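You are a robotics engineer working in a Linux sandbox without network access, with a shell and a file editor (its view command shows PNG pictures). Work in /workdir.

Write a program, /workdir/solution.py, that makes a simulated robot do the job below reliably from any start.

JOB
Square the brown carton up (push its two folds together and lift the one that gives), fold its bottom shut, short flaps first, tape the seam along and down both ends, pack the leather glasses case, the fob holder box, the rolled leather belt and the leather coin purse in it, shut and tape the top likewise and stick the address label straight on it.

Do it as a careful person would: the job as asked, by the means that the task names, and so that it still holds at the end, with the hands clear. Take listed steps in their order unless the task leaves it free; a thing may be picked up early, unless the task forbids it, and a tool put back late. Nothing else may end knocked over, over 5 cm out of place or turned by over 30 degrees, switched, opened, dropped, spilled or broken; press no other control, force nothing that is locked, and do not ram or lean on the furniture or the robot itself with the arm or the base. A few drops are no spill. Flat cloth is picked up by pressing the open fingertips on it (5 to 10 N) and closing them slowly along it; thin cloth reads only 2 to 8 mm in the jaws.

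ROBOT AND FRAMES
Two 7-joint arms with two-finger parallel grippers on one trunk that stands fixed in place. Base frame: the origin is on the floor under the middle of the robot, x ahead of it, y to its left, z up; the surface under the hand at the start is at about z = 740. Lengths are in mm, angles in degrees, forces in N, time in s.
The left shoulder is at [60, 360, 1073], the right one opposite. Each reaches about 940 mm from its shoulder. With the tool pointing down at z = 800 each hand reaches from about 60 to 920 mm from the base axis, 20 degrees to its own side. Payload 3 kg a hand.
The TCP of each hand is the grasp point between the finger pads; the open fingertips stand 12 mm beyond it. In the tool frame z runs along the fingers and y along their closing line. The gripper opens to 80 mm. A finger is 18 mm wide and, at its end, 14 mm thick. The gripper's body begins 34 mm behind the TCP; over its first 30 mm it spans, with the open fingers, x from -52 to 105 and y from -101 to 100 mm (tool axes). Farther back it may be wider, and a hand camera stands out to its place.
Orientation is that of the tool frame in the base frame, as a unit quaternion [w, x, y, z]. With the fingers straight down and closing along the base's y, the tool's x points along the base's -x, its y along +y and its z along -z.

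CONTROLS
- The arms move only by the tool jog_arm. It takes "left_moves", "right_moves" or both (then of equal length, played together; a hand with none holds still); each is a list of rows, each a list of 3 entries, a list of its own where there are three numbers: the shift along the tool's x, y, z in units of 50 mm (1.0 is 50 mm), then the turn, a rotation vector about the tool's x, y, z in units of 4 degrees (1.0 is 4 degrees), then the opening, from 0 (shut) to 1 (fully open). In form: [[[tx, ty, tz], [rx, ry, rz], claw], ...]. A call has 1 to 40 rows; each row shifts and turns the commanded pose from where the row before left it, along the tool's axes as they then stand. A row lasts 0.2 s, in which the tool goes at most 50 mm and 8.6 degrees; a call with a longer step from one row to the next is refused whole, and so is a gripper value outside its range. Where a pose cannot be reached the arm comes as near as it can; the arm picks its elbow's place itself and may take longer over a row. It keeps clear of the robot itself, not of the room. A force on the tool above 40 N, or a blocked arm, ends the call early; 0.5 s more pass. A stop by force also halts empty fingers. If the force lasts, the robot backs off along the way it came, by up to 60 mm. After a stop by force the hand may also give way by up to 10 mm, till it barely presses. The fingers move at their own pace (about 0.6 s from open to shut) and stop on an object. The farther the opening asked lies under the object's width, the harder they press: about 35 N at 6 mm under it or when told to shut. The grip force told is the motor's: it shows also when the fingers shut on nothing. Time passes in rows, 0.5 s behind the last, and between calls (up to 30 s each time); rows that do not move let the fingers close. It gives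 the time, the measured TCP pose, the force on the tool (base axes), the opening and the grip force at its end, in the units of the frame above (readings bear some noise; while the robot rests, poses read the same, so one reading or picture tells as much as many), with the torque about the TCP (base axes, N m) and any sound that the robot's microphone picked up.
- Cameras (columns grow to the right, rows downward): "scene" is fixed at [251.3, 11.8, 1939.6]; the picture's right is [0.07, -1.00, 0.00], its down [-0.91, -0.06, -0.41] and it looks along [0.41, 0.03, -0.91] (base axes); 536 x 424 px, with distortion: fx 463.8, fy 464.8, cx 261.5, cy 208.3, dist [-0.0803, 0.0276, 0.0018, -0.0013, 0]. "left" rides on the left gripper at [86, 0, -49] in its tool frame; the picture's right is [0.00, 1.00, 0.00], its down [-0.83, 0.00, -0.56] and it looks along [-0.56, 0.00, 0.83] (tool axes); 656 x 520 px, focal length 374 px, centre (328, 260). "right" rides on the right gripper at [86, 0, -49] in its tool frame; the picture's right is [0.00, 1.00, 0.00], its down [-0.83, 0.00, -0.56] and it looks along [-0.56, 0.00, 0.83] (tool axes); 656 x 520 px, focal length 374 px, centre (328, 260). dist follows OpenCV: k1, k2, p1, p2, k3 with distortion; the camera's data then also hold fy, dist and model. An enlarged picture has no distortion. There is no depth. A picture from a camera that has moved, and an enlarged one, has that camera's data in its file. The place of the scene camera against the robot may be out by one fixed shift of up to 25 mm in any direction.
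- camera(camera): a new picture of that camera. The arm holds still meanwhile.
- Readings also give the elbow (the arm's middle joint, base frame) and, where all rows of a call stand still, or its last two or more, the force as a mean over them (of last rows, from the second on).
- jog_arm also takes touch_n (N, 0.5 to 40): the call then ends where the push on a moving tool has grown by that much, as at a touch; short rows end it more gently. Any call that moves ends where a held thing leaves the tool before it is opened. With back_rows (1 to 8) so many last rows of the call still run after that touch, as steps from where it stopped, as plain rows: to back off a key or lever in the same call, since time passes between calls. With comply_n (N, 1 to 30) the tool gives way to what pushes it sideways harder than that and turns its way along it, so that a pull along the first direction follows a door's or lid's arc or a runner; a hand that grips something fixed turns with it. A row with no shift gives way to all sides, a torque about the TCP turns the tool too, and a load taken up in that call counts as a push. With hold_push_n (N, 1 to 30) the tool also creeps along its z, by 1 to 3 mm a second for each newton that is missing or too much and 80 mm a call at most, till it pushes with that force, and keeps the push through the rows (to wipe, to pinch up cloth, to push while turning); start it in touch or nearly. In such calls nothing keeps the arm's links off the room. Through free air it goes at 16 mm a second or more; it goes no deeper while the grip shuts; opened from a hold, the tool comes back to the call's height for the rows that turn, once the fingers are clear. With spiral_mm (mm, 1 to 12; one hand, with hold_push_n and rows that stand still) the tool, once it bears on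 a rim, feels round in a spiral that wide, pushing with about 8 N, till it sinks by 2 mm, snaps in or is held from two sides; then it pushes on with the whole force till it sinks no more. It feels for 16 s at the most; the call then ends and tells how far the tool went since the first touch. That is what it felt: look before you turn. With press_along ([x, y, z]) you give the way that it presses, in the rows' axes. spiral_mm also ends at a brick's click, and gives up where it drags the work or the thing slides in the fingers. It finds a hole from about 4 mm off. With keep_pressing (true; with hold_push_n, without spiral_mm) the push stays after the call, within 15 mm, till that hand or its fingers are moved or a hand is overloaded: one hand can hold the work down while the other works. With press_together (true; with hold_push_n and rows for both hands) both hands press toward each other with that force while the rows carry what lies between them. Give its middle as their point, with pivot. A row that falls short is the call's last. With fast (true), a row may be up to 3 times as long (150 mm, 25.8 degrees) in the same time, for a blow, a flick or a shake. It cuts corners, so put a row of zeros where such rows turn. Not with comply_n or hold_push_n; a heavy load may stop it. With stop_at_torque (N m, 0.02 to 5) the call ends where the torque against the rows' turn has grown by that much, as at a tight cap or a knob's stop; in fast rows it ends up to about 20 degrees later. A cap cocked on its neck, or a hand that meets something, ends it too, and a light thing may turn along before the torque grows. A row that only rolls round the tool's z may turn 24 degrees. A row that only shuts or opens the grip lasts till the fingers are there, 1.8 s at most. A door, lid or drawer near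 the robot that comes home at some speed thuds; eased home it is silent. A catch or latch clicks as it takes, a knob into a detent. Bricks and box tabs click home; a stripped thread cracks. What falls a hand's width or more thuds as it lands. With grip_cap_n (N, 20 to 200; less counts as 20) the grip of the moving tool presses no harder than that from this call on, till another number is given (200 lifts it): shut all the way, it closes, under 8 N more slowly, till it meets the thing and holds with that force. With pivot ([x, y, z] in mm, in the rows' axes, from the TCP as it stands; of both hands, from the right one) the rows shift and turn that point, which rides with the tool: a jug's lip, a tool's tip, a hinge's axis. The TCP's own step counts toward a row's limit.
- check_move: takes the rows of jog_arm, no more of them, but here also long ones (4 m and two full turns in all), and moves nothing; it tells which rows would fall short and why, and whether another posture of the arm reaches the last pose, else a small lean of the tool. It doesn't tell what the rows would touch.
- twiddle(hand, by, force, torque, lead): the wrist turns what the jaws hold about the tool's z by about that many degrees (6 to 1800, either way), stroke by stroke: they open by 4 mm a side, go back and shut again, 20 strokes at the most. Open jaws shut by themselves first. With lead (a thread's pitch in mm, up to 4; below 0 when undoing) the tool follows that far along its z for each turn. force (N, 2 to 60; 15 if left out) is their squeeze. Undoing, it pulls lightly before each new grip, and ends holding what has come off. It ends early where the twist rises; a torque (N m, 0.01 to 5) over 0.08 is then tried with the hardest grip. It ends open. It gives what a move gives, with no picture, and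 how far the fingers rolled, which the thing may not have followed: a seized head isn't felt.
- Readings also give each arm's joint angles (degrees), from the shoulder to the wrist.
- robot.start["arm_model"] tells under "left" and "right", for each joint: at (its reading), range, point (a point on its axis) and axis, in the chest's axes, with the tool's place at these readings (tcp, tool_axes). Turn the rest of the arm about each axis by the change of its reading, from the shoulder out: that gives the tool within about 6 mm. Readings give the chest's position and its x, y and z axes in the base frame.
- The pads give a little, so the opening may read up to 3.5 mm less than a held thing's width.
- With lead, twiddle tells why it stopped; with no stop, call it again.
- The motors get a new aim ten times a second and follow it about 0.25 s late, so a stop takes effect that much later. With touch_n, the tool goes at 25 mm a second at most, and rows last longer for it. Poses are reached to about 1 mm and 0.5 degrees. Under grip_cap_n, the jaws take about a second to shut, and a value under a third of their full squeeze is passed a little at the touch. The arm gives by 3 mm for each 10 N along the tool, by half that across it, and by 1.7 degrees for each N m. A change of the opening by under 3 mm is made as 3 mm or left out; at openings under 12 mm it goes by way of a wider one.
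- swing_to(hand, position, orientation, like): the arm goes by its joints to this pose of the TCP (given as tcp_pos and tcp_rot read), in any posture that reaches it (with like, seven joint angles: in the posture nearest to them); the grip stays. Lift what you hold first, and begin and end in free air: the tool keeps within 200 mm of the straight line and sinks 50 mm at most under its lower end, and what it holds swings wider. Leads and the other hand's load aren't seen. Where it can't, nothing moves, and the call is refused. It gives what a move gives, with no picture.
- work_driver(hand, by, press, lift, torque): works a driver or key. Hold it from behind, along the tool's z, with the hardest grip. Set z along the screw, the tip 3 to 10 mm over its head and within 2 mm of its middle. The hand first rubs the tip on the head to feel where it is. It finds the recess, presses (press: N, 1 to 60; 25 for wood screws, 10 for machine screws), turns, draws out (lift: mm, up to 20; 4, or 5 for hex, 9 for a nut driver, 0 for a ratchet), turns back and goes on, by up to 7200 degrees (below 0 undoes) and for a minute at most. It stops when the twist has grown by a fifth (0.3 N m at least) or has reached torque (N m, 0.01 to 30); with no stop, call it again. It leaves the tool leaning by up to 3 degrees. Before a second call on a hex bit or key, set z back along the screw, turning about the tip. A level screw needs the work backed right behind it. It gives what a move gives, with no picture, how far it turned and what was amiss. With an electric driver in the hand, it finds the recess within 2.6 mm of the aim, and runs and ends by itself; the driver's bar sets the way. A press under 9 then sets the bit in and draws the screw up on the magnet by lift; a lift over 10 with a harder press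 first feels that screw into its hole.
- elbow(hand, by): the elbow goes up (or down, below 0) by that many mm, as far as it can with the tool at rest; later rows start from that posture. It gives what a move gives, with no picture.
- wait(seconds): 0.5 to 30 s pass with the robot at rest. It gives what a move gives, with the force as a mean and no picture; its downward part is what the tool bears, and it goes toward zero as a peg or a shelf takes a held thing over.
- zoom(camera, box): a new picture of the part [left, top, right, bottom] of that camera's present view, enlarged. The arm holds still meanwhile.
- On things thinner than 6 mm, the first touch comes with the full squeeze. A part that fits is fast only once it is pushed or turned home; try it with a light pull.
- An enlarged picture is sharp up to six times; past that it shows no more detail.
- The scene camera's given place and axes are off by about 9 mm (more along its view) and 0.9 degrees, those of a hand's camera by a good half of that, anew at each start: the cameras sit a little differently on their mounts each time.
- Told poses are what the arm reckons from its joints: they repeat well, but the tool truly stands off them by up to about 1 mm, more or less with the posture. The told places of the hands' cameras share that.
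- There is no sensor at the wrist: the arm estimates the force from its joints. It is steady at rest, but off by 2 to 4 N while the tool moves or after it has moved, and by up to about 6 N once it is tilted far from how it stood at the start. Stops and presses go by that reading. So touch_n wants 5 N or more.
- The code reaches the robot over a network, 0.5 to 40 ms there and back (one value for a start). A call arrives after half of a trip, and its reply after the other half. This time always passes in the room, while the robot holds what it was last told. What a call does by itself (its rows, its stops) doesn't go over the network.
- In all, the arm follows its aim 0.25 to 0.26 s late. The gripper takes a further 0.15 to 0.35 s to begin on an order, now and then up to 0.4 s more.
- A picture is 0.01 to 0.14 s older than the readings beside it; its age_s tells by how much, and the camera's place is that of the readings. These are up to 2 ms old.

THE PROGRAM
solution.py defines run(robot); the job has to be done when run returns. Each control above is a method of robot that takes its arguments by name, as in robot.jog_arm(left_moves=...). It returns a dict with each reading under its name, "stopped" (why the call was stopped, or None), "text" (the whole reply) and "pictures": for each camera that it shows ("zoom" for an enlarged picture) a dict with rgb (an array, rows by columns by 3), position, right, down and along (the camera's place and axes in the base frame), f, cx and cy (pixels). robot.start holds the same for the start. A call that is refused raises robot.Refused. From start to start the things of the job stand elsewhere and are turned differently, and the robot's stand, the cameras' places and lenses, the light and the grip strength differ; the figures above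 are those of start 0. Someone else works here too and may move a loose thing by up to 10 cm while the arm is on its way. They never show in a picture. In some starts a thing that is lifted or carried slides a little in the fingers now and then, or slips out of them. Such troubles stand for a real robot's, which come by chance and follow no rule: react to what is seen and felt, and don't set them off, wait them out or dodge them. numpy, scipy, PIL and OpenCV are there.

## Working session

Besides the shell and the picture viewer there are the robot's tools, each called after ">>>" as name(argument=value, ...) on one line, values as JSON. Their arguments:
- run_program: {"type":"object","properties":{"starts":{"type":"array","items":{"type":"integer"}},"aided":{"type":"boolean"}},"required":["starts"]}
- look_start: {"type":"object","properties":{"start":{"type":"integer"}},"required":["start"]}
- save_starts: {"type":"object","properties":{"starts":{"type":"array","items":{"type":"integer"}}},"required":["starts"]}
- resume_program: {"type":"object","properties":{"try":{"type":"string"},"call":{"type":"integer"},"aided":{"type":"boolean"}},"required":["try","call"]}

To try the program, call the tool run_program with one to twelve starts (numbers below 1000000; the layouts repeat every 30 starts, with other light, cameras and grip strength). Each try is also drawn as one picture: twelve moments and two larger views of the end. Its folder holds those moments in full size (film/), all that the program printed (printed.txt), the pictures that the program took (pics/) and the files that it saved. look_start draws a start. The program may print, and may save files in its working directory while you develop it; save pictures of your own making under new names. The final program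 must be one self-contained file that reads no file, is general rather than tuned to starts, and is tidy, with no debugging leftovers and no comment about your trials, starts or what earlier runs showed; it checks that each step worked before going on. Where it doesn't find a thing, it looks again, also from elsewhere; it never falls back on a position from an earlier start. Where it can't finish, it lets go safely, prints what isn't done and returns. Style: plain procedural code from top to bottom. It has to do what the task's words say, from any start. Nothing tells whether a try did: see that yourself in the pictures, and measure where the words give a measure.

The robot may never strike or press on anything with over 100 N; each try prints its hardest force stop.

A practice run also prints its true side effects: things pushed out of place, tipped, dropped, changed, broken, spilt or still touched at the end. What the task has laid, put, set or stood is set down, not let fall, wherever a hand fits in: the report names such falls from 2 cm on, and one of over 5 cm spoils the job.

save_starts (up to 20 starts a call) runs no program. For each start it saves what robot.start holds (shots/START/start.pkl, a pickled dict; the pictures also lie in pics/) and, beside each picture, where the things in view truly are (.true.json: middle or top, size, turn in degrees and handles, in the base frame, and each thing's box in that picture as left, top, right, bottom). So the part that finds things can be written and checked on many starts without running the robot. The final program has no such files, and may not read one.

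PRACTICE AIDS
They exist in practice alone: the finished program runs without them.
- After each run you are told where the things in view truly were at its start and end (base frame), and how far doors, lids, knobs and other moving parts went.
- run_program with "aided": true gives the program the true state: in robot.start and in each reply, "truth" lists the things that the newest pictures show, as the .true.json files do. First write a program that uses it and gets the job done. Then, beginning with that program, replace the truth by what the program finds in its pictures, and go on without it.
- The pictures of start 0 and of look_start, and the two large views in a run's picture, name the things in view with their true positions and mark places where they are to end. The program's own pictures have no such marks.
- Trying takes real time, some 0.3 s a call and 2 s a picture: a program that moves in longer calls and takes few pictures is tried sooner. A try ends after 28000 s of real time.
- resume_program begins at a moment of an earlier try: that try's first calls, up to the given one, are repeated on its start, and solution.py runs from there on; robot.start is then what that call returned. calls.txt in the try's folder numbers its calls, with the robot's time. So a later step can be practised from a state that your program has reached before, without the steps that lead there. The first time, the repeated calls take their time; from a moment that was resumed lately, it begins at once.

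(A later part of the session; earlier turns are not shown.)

```bash
cd /workdir; cat src/2_cameras.py src/3_shapes.py src/4_vision.py
```

```text
# ---------------------------------------------------------------- cameras

def corrected(picture, fix):
    """The picture with its camera's place and axes set right by a shift and a turn in its mount."""
    mount = picture.mount
    return SimpleNamespace(**{**vars(picture), 'place': picture.told_place + mount @ fix[:3],
                              'axes': turn(mount @ fix[3:], 1) @ picture.told_axes})


def take(hand):
    """A picture of a hand's camera; it knows which of its parts the hands hide."""
    data = command('camera', camera=hand)['pictures'][hand]
    picture = SimpleNamespace(
        camera=hand, rgb=np.asarray(data['rgb'], np.uint8), f=data['f'], centre=vec(data['cx'], data['cy']),
        told_place=vec(*data['position']), mount=pose(hand)[1],
        told_axes=np.column_stack([unit(vec(*data[axis])) for axis in ('right', 'down', 'along')]),
        hands=[solid for other in SIDE for solid in hand_shape(other)[3 if other == hand else 0:]])
    return corrected(picture, bot.fix[hand])


def look_pose(target, yaw, distance, lean=0):
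    """Pose from which a hand camera, facing the heading yaw, has a point well clear of the fingers."""
    rotation = turn(heading(yaw - 90), lean) @ down(yaw)
    return target - rotation @ (vec(86, 0, -49) + distance * vec(-0.46, 0, 0.89)), rotation


def project(picture, points):
    seen = (points - picture.place) @ picture.axes
    return picture.centre + picture.f * seen[..., :2] / np.maximum(seen[..., 2:], 1)


def rays(picture, pixels):
    flat = (pixels - picture.centre) / picture.f
    return unit(np.concatenate([flat, np.ones_like(flat[..., :1])], -1) @ picture.axes.T)


def features(picture):
    grey = cv2.cvtColor(picture.rgb, cv2.COLOR_RGB2GRAY)
    grey = cv2.normalize(cv2.GaussianBlur(grey, (0, 0), 0.7), None, 0, 255, cv2.NORM_MINMAX)
    points, marks = cv2.SIFT_create(1500, contrastThreshold=0.015, enable_precise_upscale=True
                                    ).detectAndCompute(grey, None)
    return np.array([point.pt for point in points]), marks


def ray_gaps(a, b, pixels_a, pixels_b):
    """How far the rays of matched pixels miss each other (in pixels), and where they come closest."""
    u, v, base = rays(a, pixels_a), rays(b, pixels_b), b.place - a.place
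    normal = np.cross(u, v)
    size = np.linalg.norm(normal, axis=1) + 1e-9
    range_a = np.sum(np.cross(base, v) * normal, 1) / size ** 2
    range_b = np.sum(np.cross(base, u) * normal, 1) / size ** 2
    gaps = normal @ base / size / np.hypot(range_a / a.f, range_b / b.f)
    return gaps, a.place + u * range_a[:, None]


def fit_cameras(pictures):
    """Find the hand cameras' mounting errors, so that the rays of features seen twice meet."""
    found, pairs = [features(picture) for picture in pictures], []
    for i, j in combinations(range(len(pictures)), 2):
        if np.linalg.norm(pictures[i].place - pictures[j].place) < 60:
            continue
        matches = [best for best, second in cv2.BFMatcher().knnMatch(found[i][1], found[j][1], k=2)
                   if best.distance < 0.75 * second.distance]
        if len(matches) < 5:
            continue
        a, b = found[i][0][[m.queryIdx for m in matches]], found[j][0][[m.trainIdx for m in matches]]
        gaps, points = ray_gaps(pictures[i], pictures[j], a, b)
        keep = (abs(gaps) < 35) & (abs(points - vec(800, 0, 850)) < vec(400, 650, 220)).all(1)
        if keep.sum() >= 5:
            pairs.append((i, j, a[keep], b[keep]))
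    spread = np.repeat([5, 0.5, 5, 0.5], 3)

    def misses(fixes):
        fix = dict(zip(SIDE, fixes.reshape(2, 6)))
        views = [corrected(picture, fix[picture.camera]) for picture in pictures]
        return np.concatenate([ray_gaps(views[i], views[j], a, b)[0] for i, j, a, b in pairs]
                              + [0.5 * fixes / spread])

    fixes = np.zeros(12)
    for scale in (10, 3, 1):
        fixes = least_squares(misses, fixes, loss='cauchy', f_scale=scale, x_scale=spread, max_nfev=25).x
    bot.fix = dict(zip(SIDE, fixes.reshape(2, 6)))
    return np.sum(abs(misses(fixes)) < 1)


def calibrate_cameras():
    """Look at the table's things from several sides with each hand."""
    pictures = []
    for hand, side in SIDE.items():
        ready(hand)
    for hand, side in SIDE.items():
        for x, y, z, yaw, lean in ((660, 370, 980, 0, 0), (700, 370, 1000, 0, -25), (720, 420, 980, -75, 0),
                                   (720, 120, 1000, -20, 10), (700, 60, 1020, 10, -15), (720, 260, 980, 65, 0)):
            rotation = turn(heading(side * yaw - 90), lean) @ down(side * yaw)
            go(hand, (vec(x, side * y, z), rotation), rest=1)
            pictures.append(take(hand))
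        ready(hand)
    if fit_cameras(pictures) < 100:
        raise Failed('the cameras could not be matched to each other')
    return [corrected(picture, bot.fix[picture.camera]) for picture in pictures]


# ---------------------------------------------------------------- shapes
# A shape is a list of convex solids, each given by its corners.

LONG, WIDE, FLAP, CARD = 200.0, 140.0, 70.0, 3.5    # the carton's walls, flaps and thickness
LONG_HINGE, SHORT_HINGE = 48.0, 44.0                # the flaps' hinges from the walls' middle
UPRIGHT, BOTTOM_UP = TABLE + 50, TABLE + 119        # the height of the walls' middle
LID = 50.0                                          # a shut end's face above it
CORNERS = np.array([[i, j, k] for i in (-1, 1) for j in (-1, 1) for k in (0, 1)], float)


def block(length, width, low, high, x=0, y=0):
    return CORNERS * vec(length / 2, width / 2, high - low) + vec(x, y, low)


def drum(radius, low, high, x=0, y=0):
    return np.array([heading(angle) * radius + vec(x, y, z) for angle in range(0, 360, 20) for z in (low, high)])


def placed(shape, x, y, yaw):
    rotation = turn(Z, yaw).T
    return [solid @ rotation + vec(x, y, 0) for solid in shape]


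def tube(angle, upper, lower):
    """The carton about its middle, axis up and long walls along x, its walls meeting at an angle.

    upper and lower are each end's flaps (right, far, left, near), in degrees folded inward."""
    across = heading(angle)
    sides = [(-across * WIDE / 2, X, LONG), (X * LONG / 2, across, WIDE),
             (across * WIDE / 2, -X, LONG), (-X * LONG / 2, -across, WIDE)]
    shape = []
    for k, (middle, along, size) in enumerate(sides):
        out, hinge = vec(along[1], -along[0], 0), SHORT_HINGE if k % 2 else LONG_HINGE
        shape.append(middle - hinge * Z + CORNERS @ [along * size / 2, out * CARD / 2, 2 * hinge * Z]
                     + out * CARD / 2)
        for way, fold in (Z, upper[k]), (-Z, lower[k]):
            reach, face = way * cos(fold) - out * sin(fold), out * cos(fold) + way * sin(fold)
            shape.append(middle + way * hinge + face * CARD / 2
                         + CORNERS @ [along * (size / 2 - 2), face * CARD / 2, reach * FLAP])
    return shape


def standing(level, x, y, yaw, angle, *flaps):
    """The carton on end: bottom up on its open top flaps, or upright on its shut bottom."""
    shape = tube(angle, flaps, [0 if level == BOTTOM_UP else 90] * 4)
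    return placed([solid + level * Z for solid in shape], x, y, yaw)


def lying(x, y, yaw, angle):
    """The carton on the long wall with its middle at (x, y), axis toward yaw, opened to the right."""
    axes = np.array([-Y, Z, -X])
    middle = heading(angle) * WIDE / 2 @ axes + (TABLE + CARD) * Z
    return placed([solid @ axes + middle for solid in tube(angle, [0] * 4, [0] * 4)], x, y, yaw)


def rounded(length, width, height, radius):
    bulges = [radius * (heading(a) * cos(b) + Z * sin(b)) for a in (0, 45, 90) for b in (0, 45, 90)]
    halves = [vec(length, width, height) / 2 - radius + bulge for bulge in bulges]
    return [np.vstack([block(2 * x, 2 * y, height / 2 - z, height / 2 + z) for x, y, z in halves])]


BOARD_TOP = TABLE + 6
LABEL_TOP = TABLE + 75
HUB = vec(35.3, 9.1, 29)        # the gun's hub and roller, from its middle
ROLLER = vec(142, -51, 0)
GUN_LEVEL = TABLE + 29


def thing(name, colour, shape, level, top, width=0, height=0, period=180, least=1.0):
    """A thing's shape stands on its level and is widest at top above it; least is the agreement that finds it."""
    return SimpleNamespace(name=name, colour=colour, shape=shape, level=level, top=top, width=width, height=height,
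                           period=period, least=least, at=None, home=None)


def resting_gun(parts, roll, pitch):
    """One of the ways in which the gun comes to rest, by its red and orange parts; the first of them is the roll."""
    axes = turn(Y, pitch) @ turn(X, roll)
    shape = [part @ axes.T for part in parts]
    lie = thing('tape gun', 'red or orange', shape, TABLE - np.vstack(shape)[:, 2].min(), 15, 56, 29, 360, 0.6)
    lie.axes, lie.pitch = axes, pitch
    return lie


HANDLE = np.vstack([block(130, 22.3, -9, 9, -87.3, -17.3), block(124, 14.3, -14, 14, -87.3, -17.3)])
ROLL = drum(55, -27, 27, *HUB[:2])
LOOSE_TAPE = np.vstack([drum(13, -25, 25, *ROLLER[:2]), block(1, 1, -25, 25, 70, 52)])
GUN_FLAT = resting_gun([ROLL, HANDLE], 0, 0)
GUN_ON_BACK = resting_gun([ROLL[ROLL[:, 1] > 10], block(82, 22, -14, 14, -112, -17.3), LOOSE_TAPE], 180, 0)
GUN_ON_EDGE = [resting_gun([ROLL, HANDLE, LOOSE_TAPE], *angles) for angles in ((-90, -20), (-90, 53), (90, -6))]
BOARD = thing('order board', 'not green', [block(290, 200, 0, 6)], TABLE, 6)
GUN = thing('tape gun', 'red', [drum(36.7, 28, 29, *HUB[:2]), HANDLE], GUN_LEVEL, 22, 24, 29, period=360, least=1.4)
LABEL = thing('address label', 'white', [block(114, 76, 0, 0)], LABEL_TOP, 0)
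CASE = thing('glasses case', 'red', rounded(146, 53, 29, 14), BOARD_TOP, 24, 52, 30, least=0.7)
FOB_BOX = thing('fob holder box', 'blue', [block(84, 51, 0, 24), block(88, 55, 24, 34)], BOARD_TOP, 26, 55, 34)
BOX_ON_SIDE = thing('fob holder box', 'blue', [block(88, 34, 0, 55)], BOARD_TOP - 3, 45, 34, 55)
BELT = thing('belt', 'dark brown', [drum(27.5, 23, 28)], BOARD_TOP, 27, 58, 28, period=10, least=0.7)
PURSE = thing('coin purse', 'tan', rounded(78, 55, 22, 10), BOARD_TOP, 16, 54, 22, least=0.7)
CARTON = SimpleNamespace(level=BOTTOM_UP, at=None)      # at: x, y, yaw, wall angle and the four upper flaps


def shape_at(item, x, y, yaw):
    return placed([solid + item.level * Z for solid in item.shape], x, y, yaw)


def hand_shape(hand):
    """A hand with its fingers and wrist, a little oversize, where it is now."""
    place, rotation = pose(hand)
    half = opening(hand) / 2
    parts = [block(70, 215, -110, -30), block(50, 40, -90, -40, 88), drum(55, -260, -100)]
    for side in 1, -1:
        parts += [np.vstack([block(24, 20, 0, 15, 0, side * (half + 7)),
                             block(28, 32, -34, -15, 0, side * (half + 15))])]
    return [solid @ rotation.T + place for solid in parts]


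def meets(goal, at, length, width, top):
    """Whether a hand's body at a pose would be within a block that stands at a place and yaw."""
    body = [(x, y, z) for x in (-21, 21) for y in range(-100, 101, 20) for z in (-34, -50, -100)]
    body += [(x, 0, z) for x in (-52, 105) for z in (-46, -100)] + [(-50, 0, -180)]
    points = (goal[0] + body @ goal[1].T - vec(*at[:2], 0)) @ turn(Z, at[2])
    return (abs(points) < (length / 2, width / 2, top)).all(1).any()


# ---------------------------------------------------------------- finding things

def cover(picture, shape):
    """The pixels that a shape covers."""
    mask = np.zeros(picture.rgb.shape[:2], np.uint8)
    for solid in shape:
        pixels = np.clip(project(picture, solid), -4000, 4000)
        cv2.fillConvexPoly(mask, cv2.convexHull(np.int32(pixels * 16)), 1, shift=4)
    return mask


def tints(picture):
    """Each pixel's redness, blueness and lightness (log ratios) against the green table's."""
    logs = np.log(cv2.GaussianBlur(picture.rgb.astype(np.float32), (0, 0), 1.0) + 4)
    red, blue, light = logs[..., 0] - logs[..., 1], logs[..., 2] - logs[..., 1], logs[..., 1]
    green = (red + blue < -0.2) & (red < 0.02) & (blue < 0) & (light > 3.6)
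    if green.mean() > 0.1 or picture.camera not in bot.green:
        bot.green[picture.camera] = [np.median(layer[green]) for layer in (red, blue, light)]
    return [layer - table for layer, table in zip((red, blue, light), bot.green[picture.camera])]


def evidence(picture, colour, hidden=()):
    """How much each pixel speaks for (up to 1) or against (down to -1) a colour; 0 where it is hidden."""
    red, blue, light = tints(picture)
    if colour == 'brown':
        grey = np.clip((red - 0.08) / 0.06, 0, 1)
        score = np.clip((red - blue - 0.31) / 0.12, 0.6 * grey - 1, 1)
        score[(red > 0.8) | (red + blue < -0.15)] = -0.4
    elif colour == 'not green':
        score = (np.maximum(red, blue) - 0.17) / 0.08
    elif colour == 'red':
        score = np.minimum(red - 0.7, red + blue - 0.45) / 0.12
    elif colour == 'red or orange':
        score = (red - 0.48) / 0.08
    elif colour == 'blue':
        score = np.minimum(blue - red - 0.05, blue - 0.15) / 0.1
    elif colour == 'dark brown':
        score = np.minimum(np.minimum(red + blue - 0.34, 0.75 - red), red - blue + 0.1) / 0.06
    elif colour == 'white':
        score = np.minimum(light - 0.1, 2 * (0.35 - red + blue)) / 0.15
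    else:
        tan = cv2.GaussianBlur(red + 0.35 * blue, (0, 0), 1.5)
        board = cover(picture, shape_at(BOARD, *BOARD.at)) > cover(picture, standing(UPRIGHT, *CARTON.at))
        wood = board & (red - blue > 0.35) & (red < 0.6)
        tan -= np.median(tan[wood]) if wood.sum() > 5000 else 0.26
        score = np.minimum(np.minimum(tan - 0.032, 0.13 - tan) / 0.02, (light + 0.25) / 0.1)
    return np.float32(np.clip(score, -1, 1) * (1 - cover(picture, [*picture.hands, *hidden])))


def agreement(views, shape):
    """The evidence inside a shape's outlines, less that just outside them; near 2 for a perfect match."""
    inside, outside = [], []
    for picture, score in views:
        mask = cover(picture, shape)
        reach = int(max(6, 5 * picture.f / max(80, np.linalg.norm(shape[0].mean(0) - picture.place))))
        rim = cv2.dilate(mask, np.ones((2 * reach + 1,) * 2)) - mask
        core = cv2.erode(mask, np.ones((2 * reach + 1,) * 2))
        inside.append(score[(mask > core) & (score != 0)])
        outside.append(score[(rim > 0) & (score != 0)])
    inside, outside = np.concatenate(inside), np.concatenate(outside)
    return inside.mean() - outside.mean() if min(len(inside), len(outside)) > 200 else 0.0


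def mismatch(views, shape):
    """The evidence against a shape, summed over the pixels that it covers."""
    masks = [cover(picture, shape) for picture, _ in views]
    return -sum(cv2.mean(score, mask)[0] * cv2.countNonZero(mask) for (_, score), mask in zip(views, masks))


def refine(views, model, values, steps):
    """Adjust the values that have a step, till the model's shape covers the most evidence."""
    values, steps = vec(*values), vec(*steps)
    free = np.eye(len(values))[steps > 0] * steps

    def cost(change):
        return mismatch(views, model(*(values + change @ free)))

    best = np.zeros(len(free))
    for size in 1, -0.4, 0.15:
        simplex = best + np.vstack([0 * best, size * np.eye(len(best))])
        best = minimize(cost, best, method='Nelder-Mead', options={
            'initial_simplex': simplex, 'xatol': 0.02, 'fatol': 1e9, 'maxfev': 80 * len(best)}).x
    return values + best @ free


def search(views, model, level, yaws, region):
    """The place and yaw in a region (x from, to, y from, to) at which a model's plan fits best."""
    cell, reach = 3.0, 75
    xs, ys = (np.arange(low, high + cell, cell) for low, high in (region[:2], region[2:]))
    grid = np.stack(np.meshgrid(xs[0] + cell * np.arange(-reach, len(xs) + reach),
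                                ys[0] + cell * np.arange(-reach, len(ys) + reach), [level]), -1)[:, :, 0]
    plan = sum(cv2.remap(cv2.blur(score, (3, 3)), np.float32(project(picture, grid)), None, cv2.INTER_LINEAR)
               for picture, score in views)
    best = -np.inf, None
    for yaw in yaws:
        mask = np.zeros((2 * reach + 1,) * 2, np.uint8)
        for solid in model(0, 0, yaw):
            cv2.fillConvexPoly(mask, cv2.convexHull(np.int32(np.round(solid[:, :2] / cell) + reach)), 1)
        rim = cv2.dilate(mask, np.ones((7, 7))) - mask
        scores = cv2.matchTemplate(plan, np.float32(mask / mask.sum() - 0.6 * rim / rim.sum()), cv2.TM_CCORR)
        _, top, _, (i, j) = cv2.minMaxLoc(scores)
        if top > best[0]:
            best = top, (xs[i], ys[j], yaw)
    return best[1]


def locate(item, pictures, region, hidden=()):
    """A thing's place and yaw from pictures, and how well its shape agrees with them."""
    views = [(picture, evidence(picture, item.colour, hidden)) for picture in pictures]

    def model(x, y, yaw):
        return shape_at(item, x, y, yaw)

    rough = search(views, model, item.level + item.top, range(-90, item.period - 90, 10), region)
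    x, y, yaw = refine(views, model, rough, (5, 5, 5 * (item.period > 10)))
    return vec(x, y, wrap(yaw, item.period)), agreement(views, model(x, y, yaw))


def see(item, pictures, region, hidden=()):
    """Take up a thing's place, if the pictures show it in a region. Tells whether they do."""
    at, quality = locate(item, pictures, region, hidden)
    seen = quality > item.least and region[0] < at[0] < region[1] and region[2] < at[1] < region[3]
    if seen:
        item.at = at
    return seen


def around(point, reach):
    return point[0] - reach, point[0] + reach, point[1] - reach, point[1] + reach


def survey():
    """Set the cameras right, and find the order board, the tape gun and the label."""
    pictures = calibrate_cameras()
    for item, hand, place in ((BOARD, LEFT, vec(730, 340, TABLE)), (GUN, RIGHT, vec(730, -290, TABLE)),
                              (LABEL, RIGHT, vec(770, -440, LABEL_TOP))):
        views = [picture for picture in pictures if picture.camera == hand]
        for yaw in 0, -60, 40:
            if see(item, views, around(place, 190)):
                break
            go(hand, look_pose(place, SIDE[hand] * yaw, 420), rest=1)
            views = [take(hand)]
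        else:
            raise Failed(f'the {item.name} was not found')
```

```bash
cd /workdir; cat src/6c_tape.py src/7_pack.py src/8_label.py src/9_job.py
```

```text
# ---------------------------------------------------------------- taping

def lay_tape(hub):
    """Roll tape up the far wall, along the seam and down the near wall, and cut it there.

    The left hand holds the flaps down, first across the seam ahead of the roller and then beside it."""
    middle, seam, left = carton_axes()
    top, wall = CARTON.level + LID, LONG / 2 + CARD
    rest, handle = np.clip(long_flaps().min() - 3, 15, 75), opening(RIGHT)
    steep = np.interp(bot.reading['right_gripper_force'], [22, 27], [62, 53])     # a weak grip needs a short lever

    def roller(along, up, lean=0):
        return with_roller(middle + along * seam + (top + up) * Z, CARTON.at[2] - 90, 90, lean)

    def across(up, claw, aside=0):
        point = middle - 70 * seam + aside * left + (top + up) * Z
        return (*by_tip(point, turn(left, -12) @ tool(-Z, left), x=9), claw)

    def edge(fold):
        return WIDE / 2 + CARD * cos(fold) - FLAP * sin(fold)

    def closing(fold):
        """The fingers follow the flaps' edges inward as they press them down."""
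        half = np.clip(edge(fold) - max(edge(rest) - 40, -5), 8, 40)
        return across((FLAP - max(0, half - edge(fold)) / sin(fold)) * cos(fold) + 2 * sin(fold) - 3, half / 40)

    def beside(up, aside=0):
        point = middle - 10 * seam + (62 + aside) * left + (top + up) * Z
        return (*by_tip(point, tool(-Z * cos(33) - left * sin(33), seam), x=9), 1)

    go(RIGHT, raising(), step=20, sweep=6)
    go(LEFT, [across(120, 1), across(FLAP * cos(rest) + 12, 1)])
    go(LEFT, [closing(fold) for fold in np.linspace(rest, 85, 12)] + [across(-9, 0.2)], step=4, rest=1)
    if not 1 < lag(LEFT)[2] < 14:
        raise Failed('the flaps were not felt shut')
    go(RIGHT, [shifted(RIGHT, (middle[0] + wall + 35 - GUN_STAND[0]) * X), roller(wall + 28, -46)], step=25, rest=1)
    if gun_slid(hub):
        raise Failed('the tape gun slid in the fingers')
    for gap in 3, 0, -3, -6, -9:
        if hears('rip', RIGHT, roller(wall + gap, -46), step=3, rest=2):
            break
    else:
        raise Failed('the tape did not catch on the far wall')
    go(RIGHT, [roller(wall + along, up) for along, up in
               ((gap - 2, -44), (gap - 2, -12), (3, 3), (0, 14), (-7, 11), (-12, 8), (-45, 8))], step=4)
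    go(LEFT, [across(40, 0.2), across(70, 1, 200), beside(60, 120), beside(20)], step=30)
    go(LEFT, beside(-9), step=6, rest=1)
    go(RIGHT, [roller(-20, 8, 25), roller(-96, 8, 40)], step=6, sweep=3)
    go(RIGHT, [roller(-wall - gap, up, lean) for gap, up, lean in
               ((10, 8, 43), (24, 4, 46), (20, -6, steep - 3), (8, -7, steep), (-2, -9, steep), (-5, -16, steep))],
       step=3, sweep=1.5, rest=1)
    sag = 5 + 6 * max(0, opening(RIGHT) - handle)       # the gun yields by prying the fingers open
    go(RIGHT, roller(-wall + 5, sag - 46, steep), step=3, rest=1)
    cutting = (3, -38, 48), (7, -41, 40), (45, -44, 40), (80, -44, 25), (120, -44, 5)
    if not hears('snap', RIGHT, [roller(-wall - gap, up, lean) for gap, up, lean in cutting], step=8, sweep=2.5):
        raise Failed('the tape was not cut')
    go(RIGHT, roller(-wall - 90, 40, 5), step=25)
    go(LEFT, [beside(40), beside(120, 200)], step=30)


def taped(depth):
    """Look whether tape covers the seam, and each end wall down to a depth."""
    middle, seam, left = carton_axes()
    top, end = middle + (CARTON.level + LID) * Z, (LONG / 2 + CARD) * seam

    def contrast(picture, spot):
        red, blue, _ = tints(picture)
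        strip = np.float32(project(picture, spot + np.outer([-15, -10, 10, 15, -46, -38, 38, 46], left)))
        orange = cv2.remap(red - blue, strip[None], None, cv2.INTER_LINEAR)[0]
        return np.median(orange[:4]) - np.median(orange[4:])

    withdraw()
    swing(RIGHT, (vec(680, -240, 1050), down(180)), GUN_POSTURE)
    go(RIGHT, look_pose(top + end - 30 * Z, 180, 230), rest=1)
    far = take(RIGHT)
    go(RIGHT, (vec(660, -260, CLEAR), down(180)))
    ready(LEFT)
    go(LEFT, look_pose(top - end - 10 * Z, 0, 270, 15), rest=1)
    near = take(LEFT)
    found = [max(contrast(far, top + along * seam), contrast(near, top + along * seam)) for along in range(-90, 91, 20)]
    found += [contrast(picture, top + side * end - spot * Z)
              for picture, side in ((far, 1), (near, -1)) for spot in (14, 32, depth)]
    return min(found) > 0.2


def tape_end():
    """Tape the upper end shut, and once more where the tape falls short."""
    for depth in 52, 52, 52, 32, 32:
        if long_flaps().min() > 80 and taped(depth):
            return
        if not (abs(CARTON.at[:3] - WORKPLACE) < (20, 20, 7)).all():
            shift_carton(WORKPLACE)
            find_standing(*WORKPLACE, *CARTON.at[3:])
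        reach_gun()
        lay_tape(pick_gun())
        put_gun_back()
        find_standing(*CARTON.at[:4], 90, 90, 90, 90)
    raise Failed('the tape did not go on')


# ---------------------------------------------------------------- packing

GRIP_DEPTH = 14             # how far the fingertips reach down an item's sides
FLOOR = TABLE + 2 * CARD    # inside the carton
CARRY = 945                 # the TCP's height at which a held item clears the spread flaps
ON_FLAP = TABLE + 113       # where an item rests that has fallen on a spread flap
CLEARING = 790, 175         # free table between the board and the carton's far end


def top_of(item):
    return vec(*item.at[:2], item.level + item.height)


def over_item(item, height):
    """The hand's pose with its fingertips at a height over an item's top, closing across its width."""
    yaw = -90 if item.period < 180 else wrap(item.at[2] + 70, 180) - 70
    return by_tip(top_of(item) + height * Z, down(yaw))


def see_item(item, region):
    """Take a picture, and place an item on the flap, the board or the table. Gives the shape that was seen, if any."""
    pictures, carton = [take(LEFT)], standing(UPRIGHT, *CARTON.at)
    if item.level == ON_FLAP:
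        return item if see(item, pictures, region) else None
    if not see(item, pictures, region, carton):
        return BOX_ON_SIDE if item is FOB_BOX and see(BOX_ON_SIDE, pictures, region, carton) else None
    on_board = abs((item.at - BOARD.at) @ turn(Z, BOARD.at[2]))[:2] < (145, 100)
    level, item.level = item.level, BOARD_TOP if on_board.all() else TABLE
    return item if level == item.level or see(item, pictures, region, carton) else None


def find_item(item):
    """Look for an item on the board, and then wherever it may have been moved or have fallen."""
    x, y = CARTON.at[:2]
    for target, yaw, distance in (((*BOARD.at[:2], BOARD_TOP), 0, 350), ((x + 20, y + 100, ON_FLAP), -90, 170),
                                  ((720, 170, TABLE), -70, 320), ((740, 450, TABLE), 20, 350)):
        item.level = target[2]
        turn_to(LEFT, (*look_pose(vec(*target), yaw, max(distance, 270)), 1))
        if seen := see_item(item, around(target, 0.6 * distance)):
            return seen
    raise Failed(f'the {item.name} was not found')


def pick_item(item):
    """Find an item, follow it while the hand comes down, and lift it. Gives False where it had to be moved first."""
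    seen = find_item(item)
    for height in 90, 20, 20, 20:
        if seen is BOX_ON_SIDE:
            nudge(LEFT, top_of(seen), 50 * heading(wrap(seen.at[2] + 135, 180) - 45))
            return False
        if item.level < ON_FLAP and meets(over_item(item, 0), CARTON.at, LONG + 14, WIDE + 124, CLEAR):
            nudge(LEFT, top_of(item), CLEARING - item.at[:2])
            return False
        aimed = item.at
        turn_to(LEFT, over_item(item, height))
        if not (seen := see_item(item, around(aimed, 110))):
            raise Failed(f'the {item.name} was lost from sight')
        if seen is item and height == 20 and np.linalg.norm((item.at - aimed)[:2]) < 4:
            break
    go(LEFT, over_item(item, -GRIP_DEPTH - 12 * (item.level == ON_FLAP)), step=6, touch_n=10)
    close_on(LEFT, item, grip_cap_n=22)
    go(LEFT, shifted(LEFT, 50 * Z), step=10, rest=1)
    return True


def release_item(item):
    grip(LEFT, (item.width + 9) / 80, grip_cap_n=200)
    bot.held[LEFT] = None
    back_off(LEFT, (CARRY - bot.aim[LEFT][0][2]) * Z)


def put_item_back(item):
    """Set the held item down on the free table."""
    item.at, item.level = vec(*CLEARING, 0), TABLE
    turn_to(LEFT, (vec(*CLEARING, CARRY), down()))
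    go(LEFT, over_item(item, 40))
    go(LEFT, over_item(item, -GRIP_DEPTH - 4), step=5, touch_n=8)
    release_item(item)


def packed(item, below):
    """Look down from over the carton whether an item lies in it, on a layer so thick or on its floor."""
    (x, y), picture = CARTON.at[:2], take(LEFT)
    for layer in below, 0:
        item.level = FLOOR + layer
        if see(item, [picture], (x - 80, x + 80, y - 50, y + 50)):
            return True
    return False


def pack(item, along, below):
    """Put an item into the carton, so far along the seam and on a layer so thick, as far down as the hand fits."""
    middle, seam, left = carton_axes()
    lowest = max(FLOOR + below + item.height - GRIP_DEPTH + TIP, 805)

    def at(height):
        """The hand's camera has room only toward the carton's middle."""
        return middle + along * seam + height * Z, down(CARTON.at[2] - 180 * (along < 0))

    ready(RIGHT)
    ready(LEFT)
    if item.home is not None:       # it has been taken before, and may have slipped out over the carton
        turn_to(LEFT, at(CARRY + 50))
        if packed(item, below):
            return
    if not any(pick_item(item) for _ in range(4)):
        raise Failed(f'the {item.name} could not be brought into reach')
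    (x, y, z), rotation = bot.aim[LEFT]
    lane = vec(max(x, 745), y, z), vec(*CLEARING, max(z, 855))      # around the other items
    go(LEFT, [(place, rotation) for place in lane], step=30)
    turn_to(LEFT, (vec(*CLEARING, CARRY), at(CARRY)[1]))
    go(LEFT, [(at(CARRY)[0] + aside * left, at(CARRY)[1]) for aside in (190, 0)], rest=1)      # between the short flaps
    go(LEFT, at(lowest), step=5, touch_n=15)
    if pose(LEFT)[0][2] > lowest + 18:
        raise Failed(f'the {item.name} met something on its way down')
    release_item(item)
    if not packed(item, below):
        raise Failed(f'the {item.name} was not seen in the carton')


# ---------------------------------------------------------------- labelling

FEEDER_PLACES = 600, 950, -580, -280
LABEL_ASIDE = 28            # from the seam to the label's middle


def at_tab(tip, along, at):
    """The hand's pose at the tab of a label that runs along a direction and was found at a place and yaw.

    The pads slope by 45 degrees. Between them the fingers are skewed, so that a turned feeder
    leaves the arm clear of the wall."""
    return by_tip(tip, tool(along - Z, along + Z) @ turn(Y, -0.4 * at[2]))


def on_label(at, back=0, up=0):
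    """The hand's pose on the label's free tab, its pads in a plane through the peel bar."""
    along = heading(at[2])
    return at_tab(vec(*at[:2], LABEL_TOP + 10 + up) - 33 * along - (6 + back) * unit(along - Z), along, at)


def peel_label():
    """Pinch the label's tab and draw the label off its feeder."""
    ready(LEFT)
    ready(RIGHT)
    for yaw in 0, -35, 35:
        go(RIGHT, look_pose(vec(770, -420, LABEL_TOP), yaw, 300), rest=1)
        if see(LABEL, [take(RIGHT)], FEEDER_PLACES):
            break
    else:
        raise Failed('the label was not found')
    swing(RIGHT, on_label(LABEL.at, 100, 90), [50, 60, -60, 110, 125, 35, -5])      # the elbow away from the wall
    for back in 100, 45, 45, 45:
        aimed = LABEL.at
        go(RIGHT, (*on_label(aimed, back), 0.7), step=25, rest=1)
        if not see(LABEL, [take(RIGHT)], FEEDER_PLACES):
            raise Failed('the label was lost from sight')
        if back == 45 and (abs(LABEL.at - aimed) < 2.5).all():
            break
    if not go(RIGHT, on_label(LABEL.at), step=5, touch_n=8):
        raise Failed('the hand touched the feeder')
    with suppress(Failed):          # the label is still stuck fast, and may jolt the closing fingers
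        grip(RIGHT, 0, grip_cap_n=20)
    close_on(RIGHT, LABEL, grip_cap_n=200)
    go(RIGHT, on_label(LABEL.at, 60), step=4)
    go(RIGHT, on_label(LABEL.at, 120, 60), step=15, rest=1)
    if see(LABEL, [take(RIGHT)], around(LABEL.at, 30)):
        bot.held[RIGHT] = None
        raise Failed('the label stayed on its feeder')


def stick_label():
    """Lay the label down from its far end, hold it while the fingers leave it, and press it on all over."""
    middle, seam, left = carton_axes()
    spot = middle + LABEL_ASIDE * left + (UPRIGHT + LID) * Z

    def laying(along, up, claw=0):
        return (*at_tab(spot + (along + 14.5) * seam + (up - 8.5) * Z, seam, LABEL.home), claw)

    def pressing(along, up, aside=0):
        rotation = turn(left, 15) @ tool(-Z, -left)
        return (*by_tip(spot + along * seam + aside * left + up * Z, rotation, x=9), 0.35)

    swing(RIGHT, laying(-30, 210), [10, 14, 22, 116, -72, 28, -175])
    go(RIGHT, laying(-10, 120), step=20, rest=2)
    go(RIGHT, [laying(along, up) for along, up in ((-10, 97), (-15, 87), (-30, 72), (-42, 52), (-50, 30))],
       step=4, rest=1)
    swing(LEFT, pressing(45, 200, 200), GUN_POSTURE)
    go(LEFT, [pressing(70, 60, 80), pressing(52, 14)], step=25)
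    go(LEFT, pressing(48, -7), step=5, rest=1)
    grip(RIGHT, 0.3)
    bot.held[RIGHT] = None
    go(RIGHT, [laying(-70, 30, 0.3), laying(-90, 40, 0.3), laying(-110, 60, 0.3)], step=4)
    go(RIGHT, [shifted(RIGHT, 20 * Z - 90 * left), (spot - 80 * seam + 170 * Z - 280 * left, down(180))])
    for along in 23, 0, -23, -46:
        go(LEFT, [pressing(along + 23, 12), pressing(along, 20), pressing(along, -6)], step=8, rest=1)
    go(LEFT, pressing(-46, 60), step=20)
    find_standing()
    if not labelled():
        raise Failed('the label does not lie straight on the carton')


def labelled():
    """Look whether the label lies on the carton's top, along the seam."""
    ready(LEFT)
    LABEL.level = UPRIGHT + LID
    for yaw in 0, -50:
        go(LEFT, look_pose(vec(*CARTON.at[:2], LABEL.level), yaw, 260, -10), rest=1)
        if see(LABEL, [take(LEFT)], around(CARTON.at, 70)):
            return abs(LABEL.at[2] - CARTON.at[2]) < 4
    return False


# ---------------------------------------------------------------- the job

TRIES = 8
STEPS = [
    ('look over the table', survey),
    ('open the carton and stand it on end', erect_carton),
    ('square the carton up', square_carton),
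    ('fold the bottom shut', shut_end),
    ('tape the bottom', tape_end),
    ('turn the carton over', turn_over),
    ('pack the glasses case', pack, CASE, -7, 0),
    ('pack the fob holder box', pack, FOB_BOX, -45, CASE.height),
    ('pack the belt', pack, BELT, 38, CASE.height),
    ('pack the coin purse', pack, PURSE, 42, CASE.height + BELT.height),
    ('fold the top shut', shut_end),
    ('tape the top', tape_end),
    ('peel the label', peel_label),
    ('stick the label on', stick_label),
    ('see that the tape gun is back', put_gun_back),
]


def clear_hands():
    """After a mishap, draw the hands back and lay down the item or the gun that they took."""
    if bot.held[RIGHT] is GUN:      # it may hang too low to pass over the carton
        with suppress(Failed):
            back_off(RIGHT, 30 * Z)
            go(RIGHT, shifted(RIGHT, min(0, GUN_STAND[1] - pose(RIGHT)[0][1]) * Y), step=20)
    retreat()
    if holds(LEFT):
        put_item_back(bot.held[LEFT])
    if bot.held[RIGHT] is GUN:
        put_gun_back()


def persist(name, step, *arguments):
    """Do a step; after a mishap, clear the hands, see how the carton stands and do it again. Tells whether it is done."""
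    for attempt in range(TRIES):
        try:
            if attempt:
                clear_hands()
                if CARTON.at is not None:
                    find_standing()
            step(*arguments)
            return True
        except Failed as trouble:
            print(f'While trying to {name}: {trouble}')
    return False


def run(robot):
    bot.robot, bot.reading = robot, robot.start
    for hand in SIDE:
        bot.aim[hand], bot.claw[hand], bot.held[hand], bot.fix[hand] = pose(hand), 1, None, np.zeros(6)
    undone = list(STEPS)
    while undone and persist(*undone[0]):
        undone.pop(0)
    with suppress(Failed):
        clear_hands()
        withdraw()
    print('Not done: ' + '; '.join(name for name, *_ in undone) if undone else 'The carton is packed, taped and labelled.')
```

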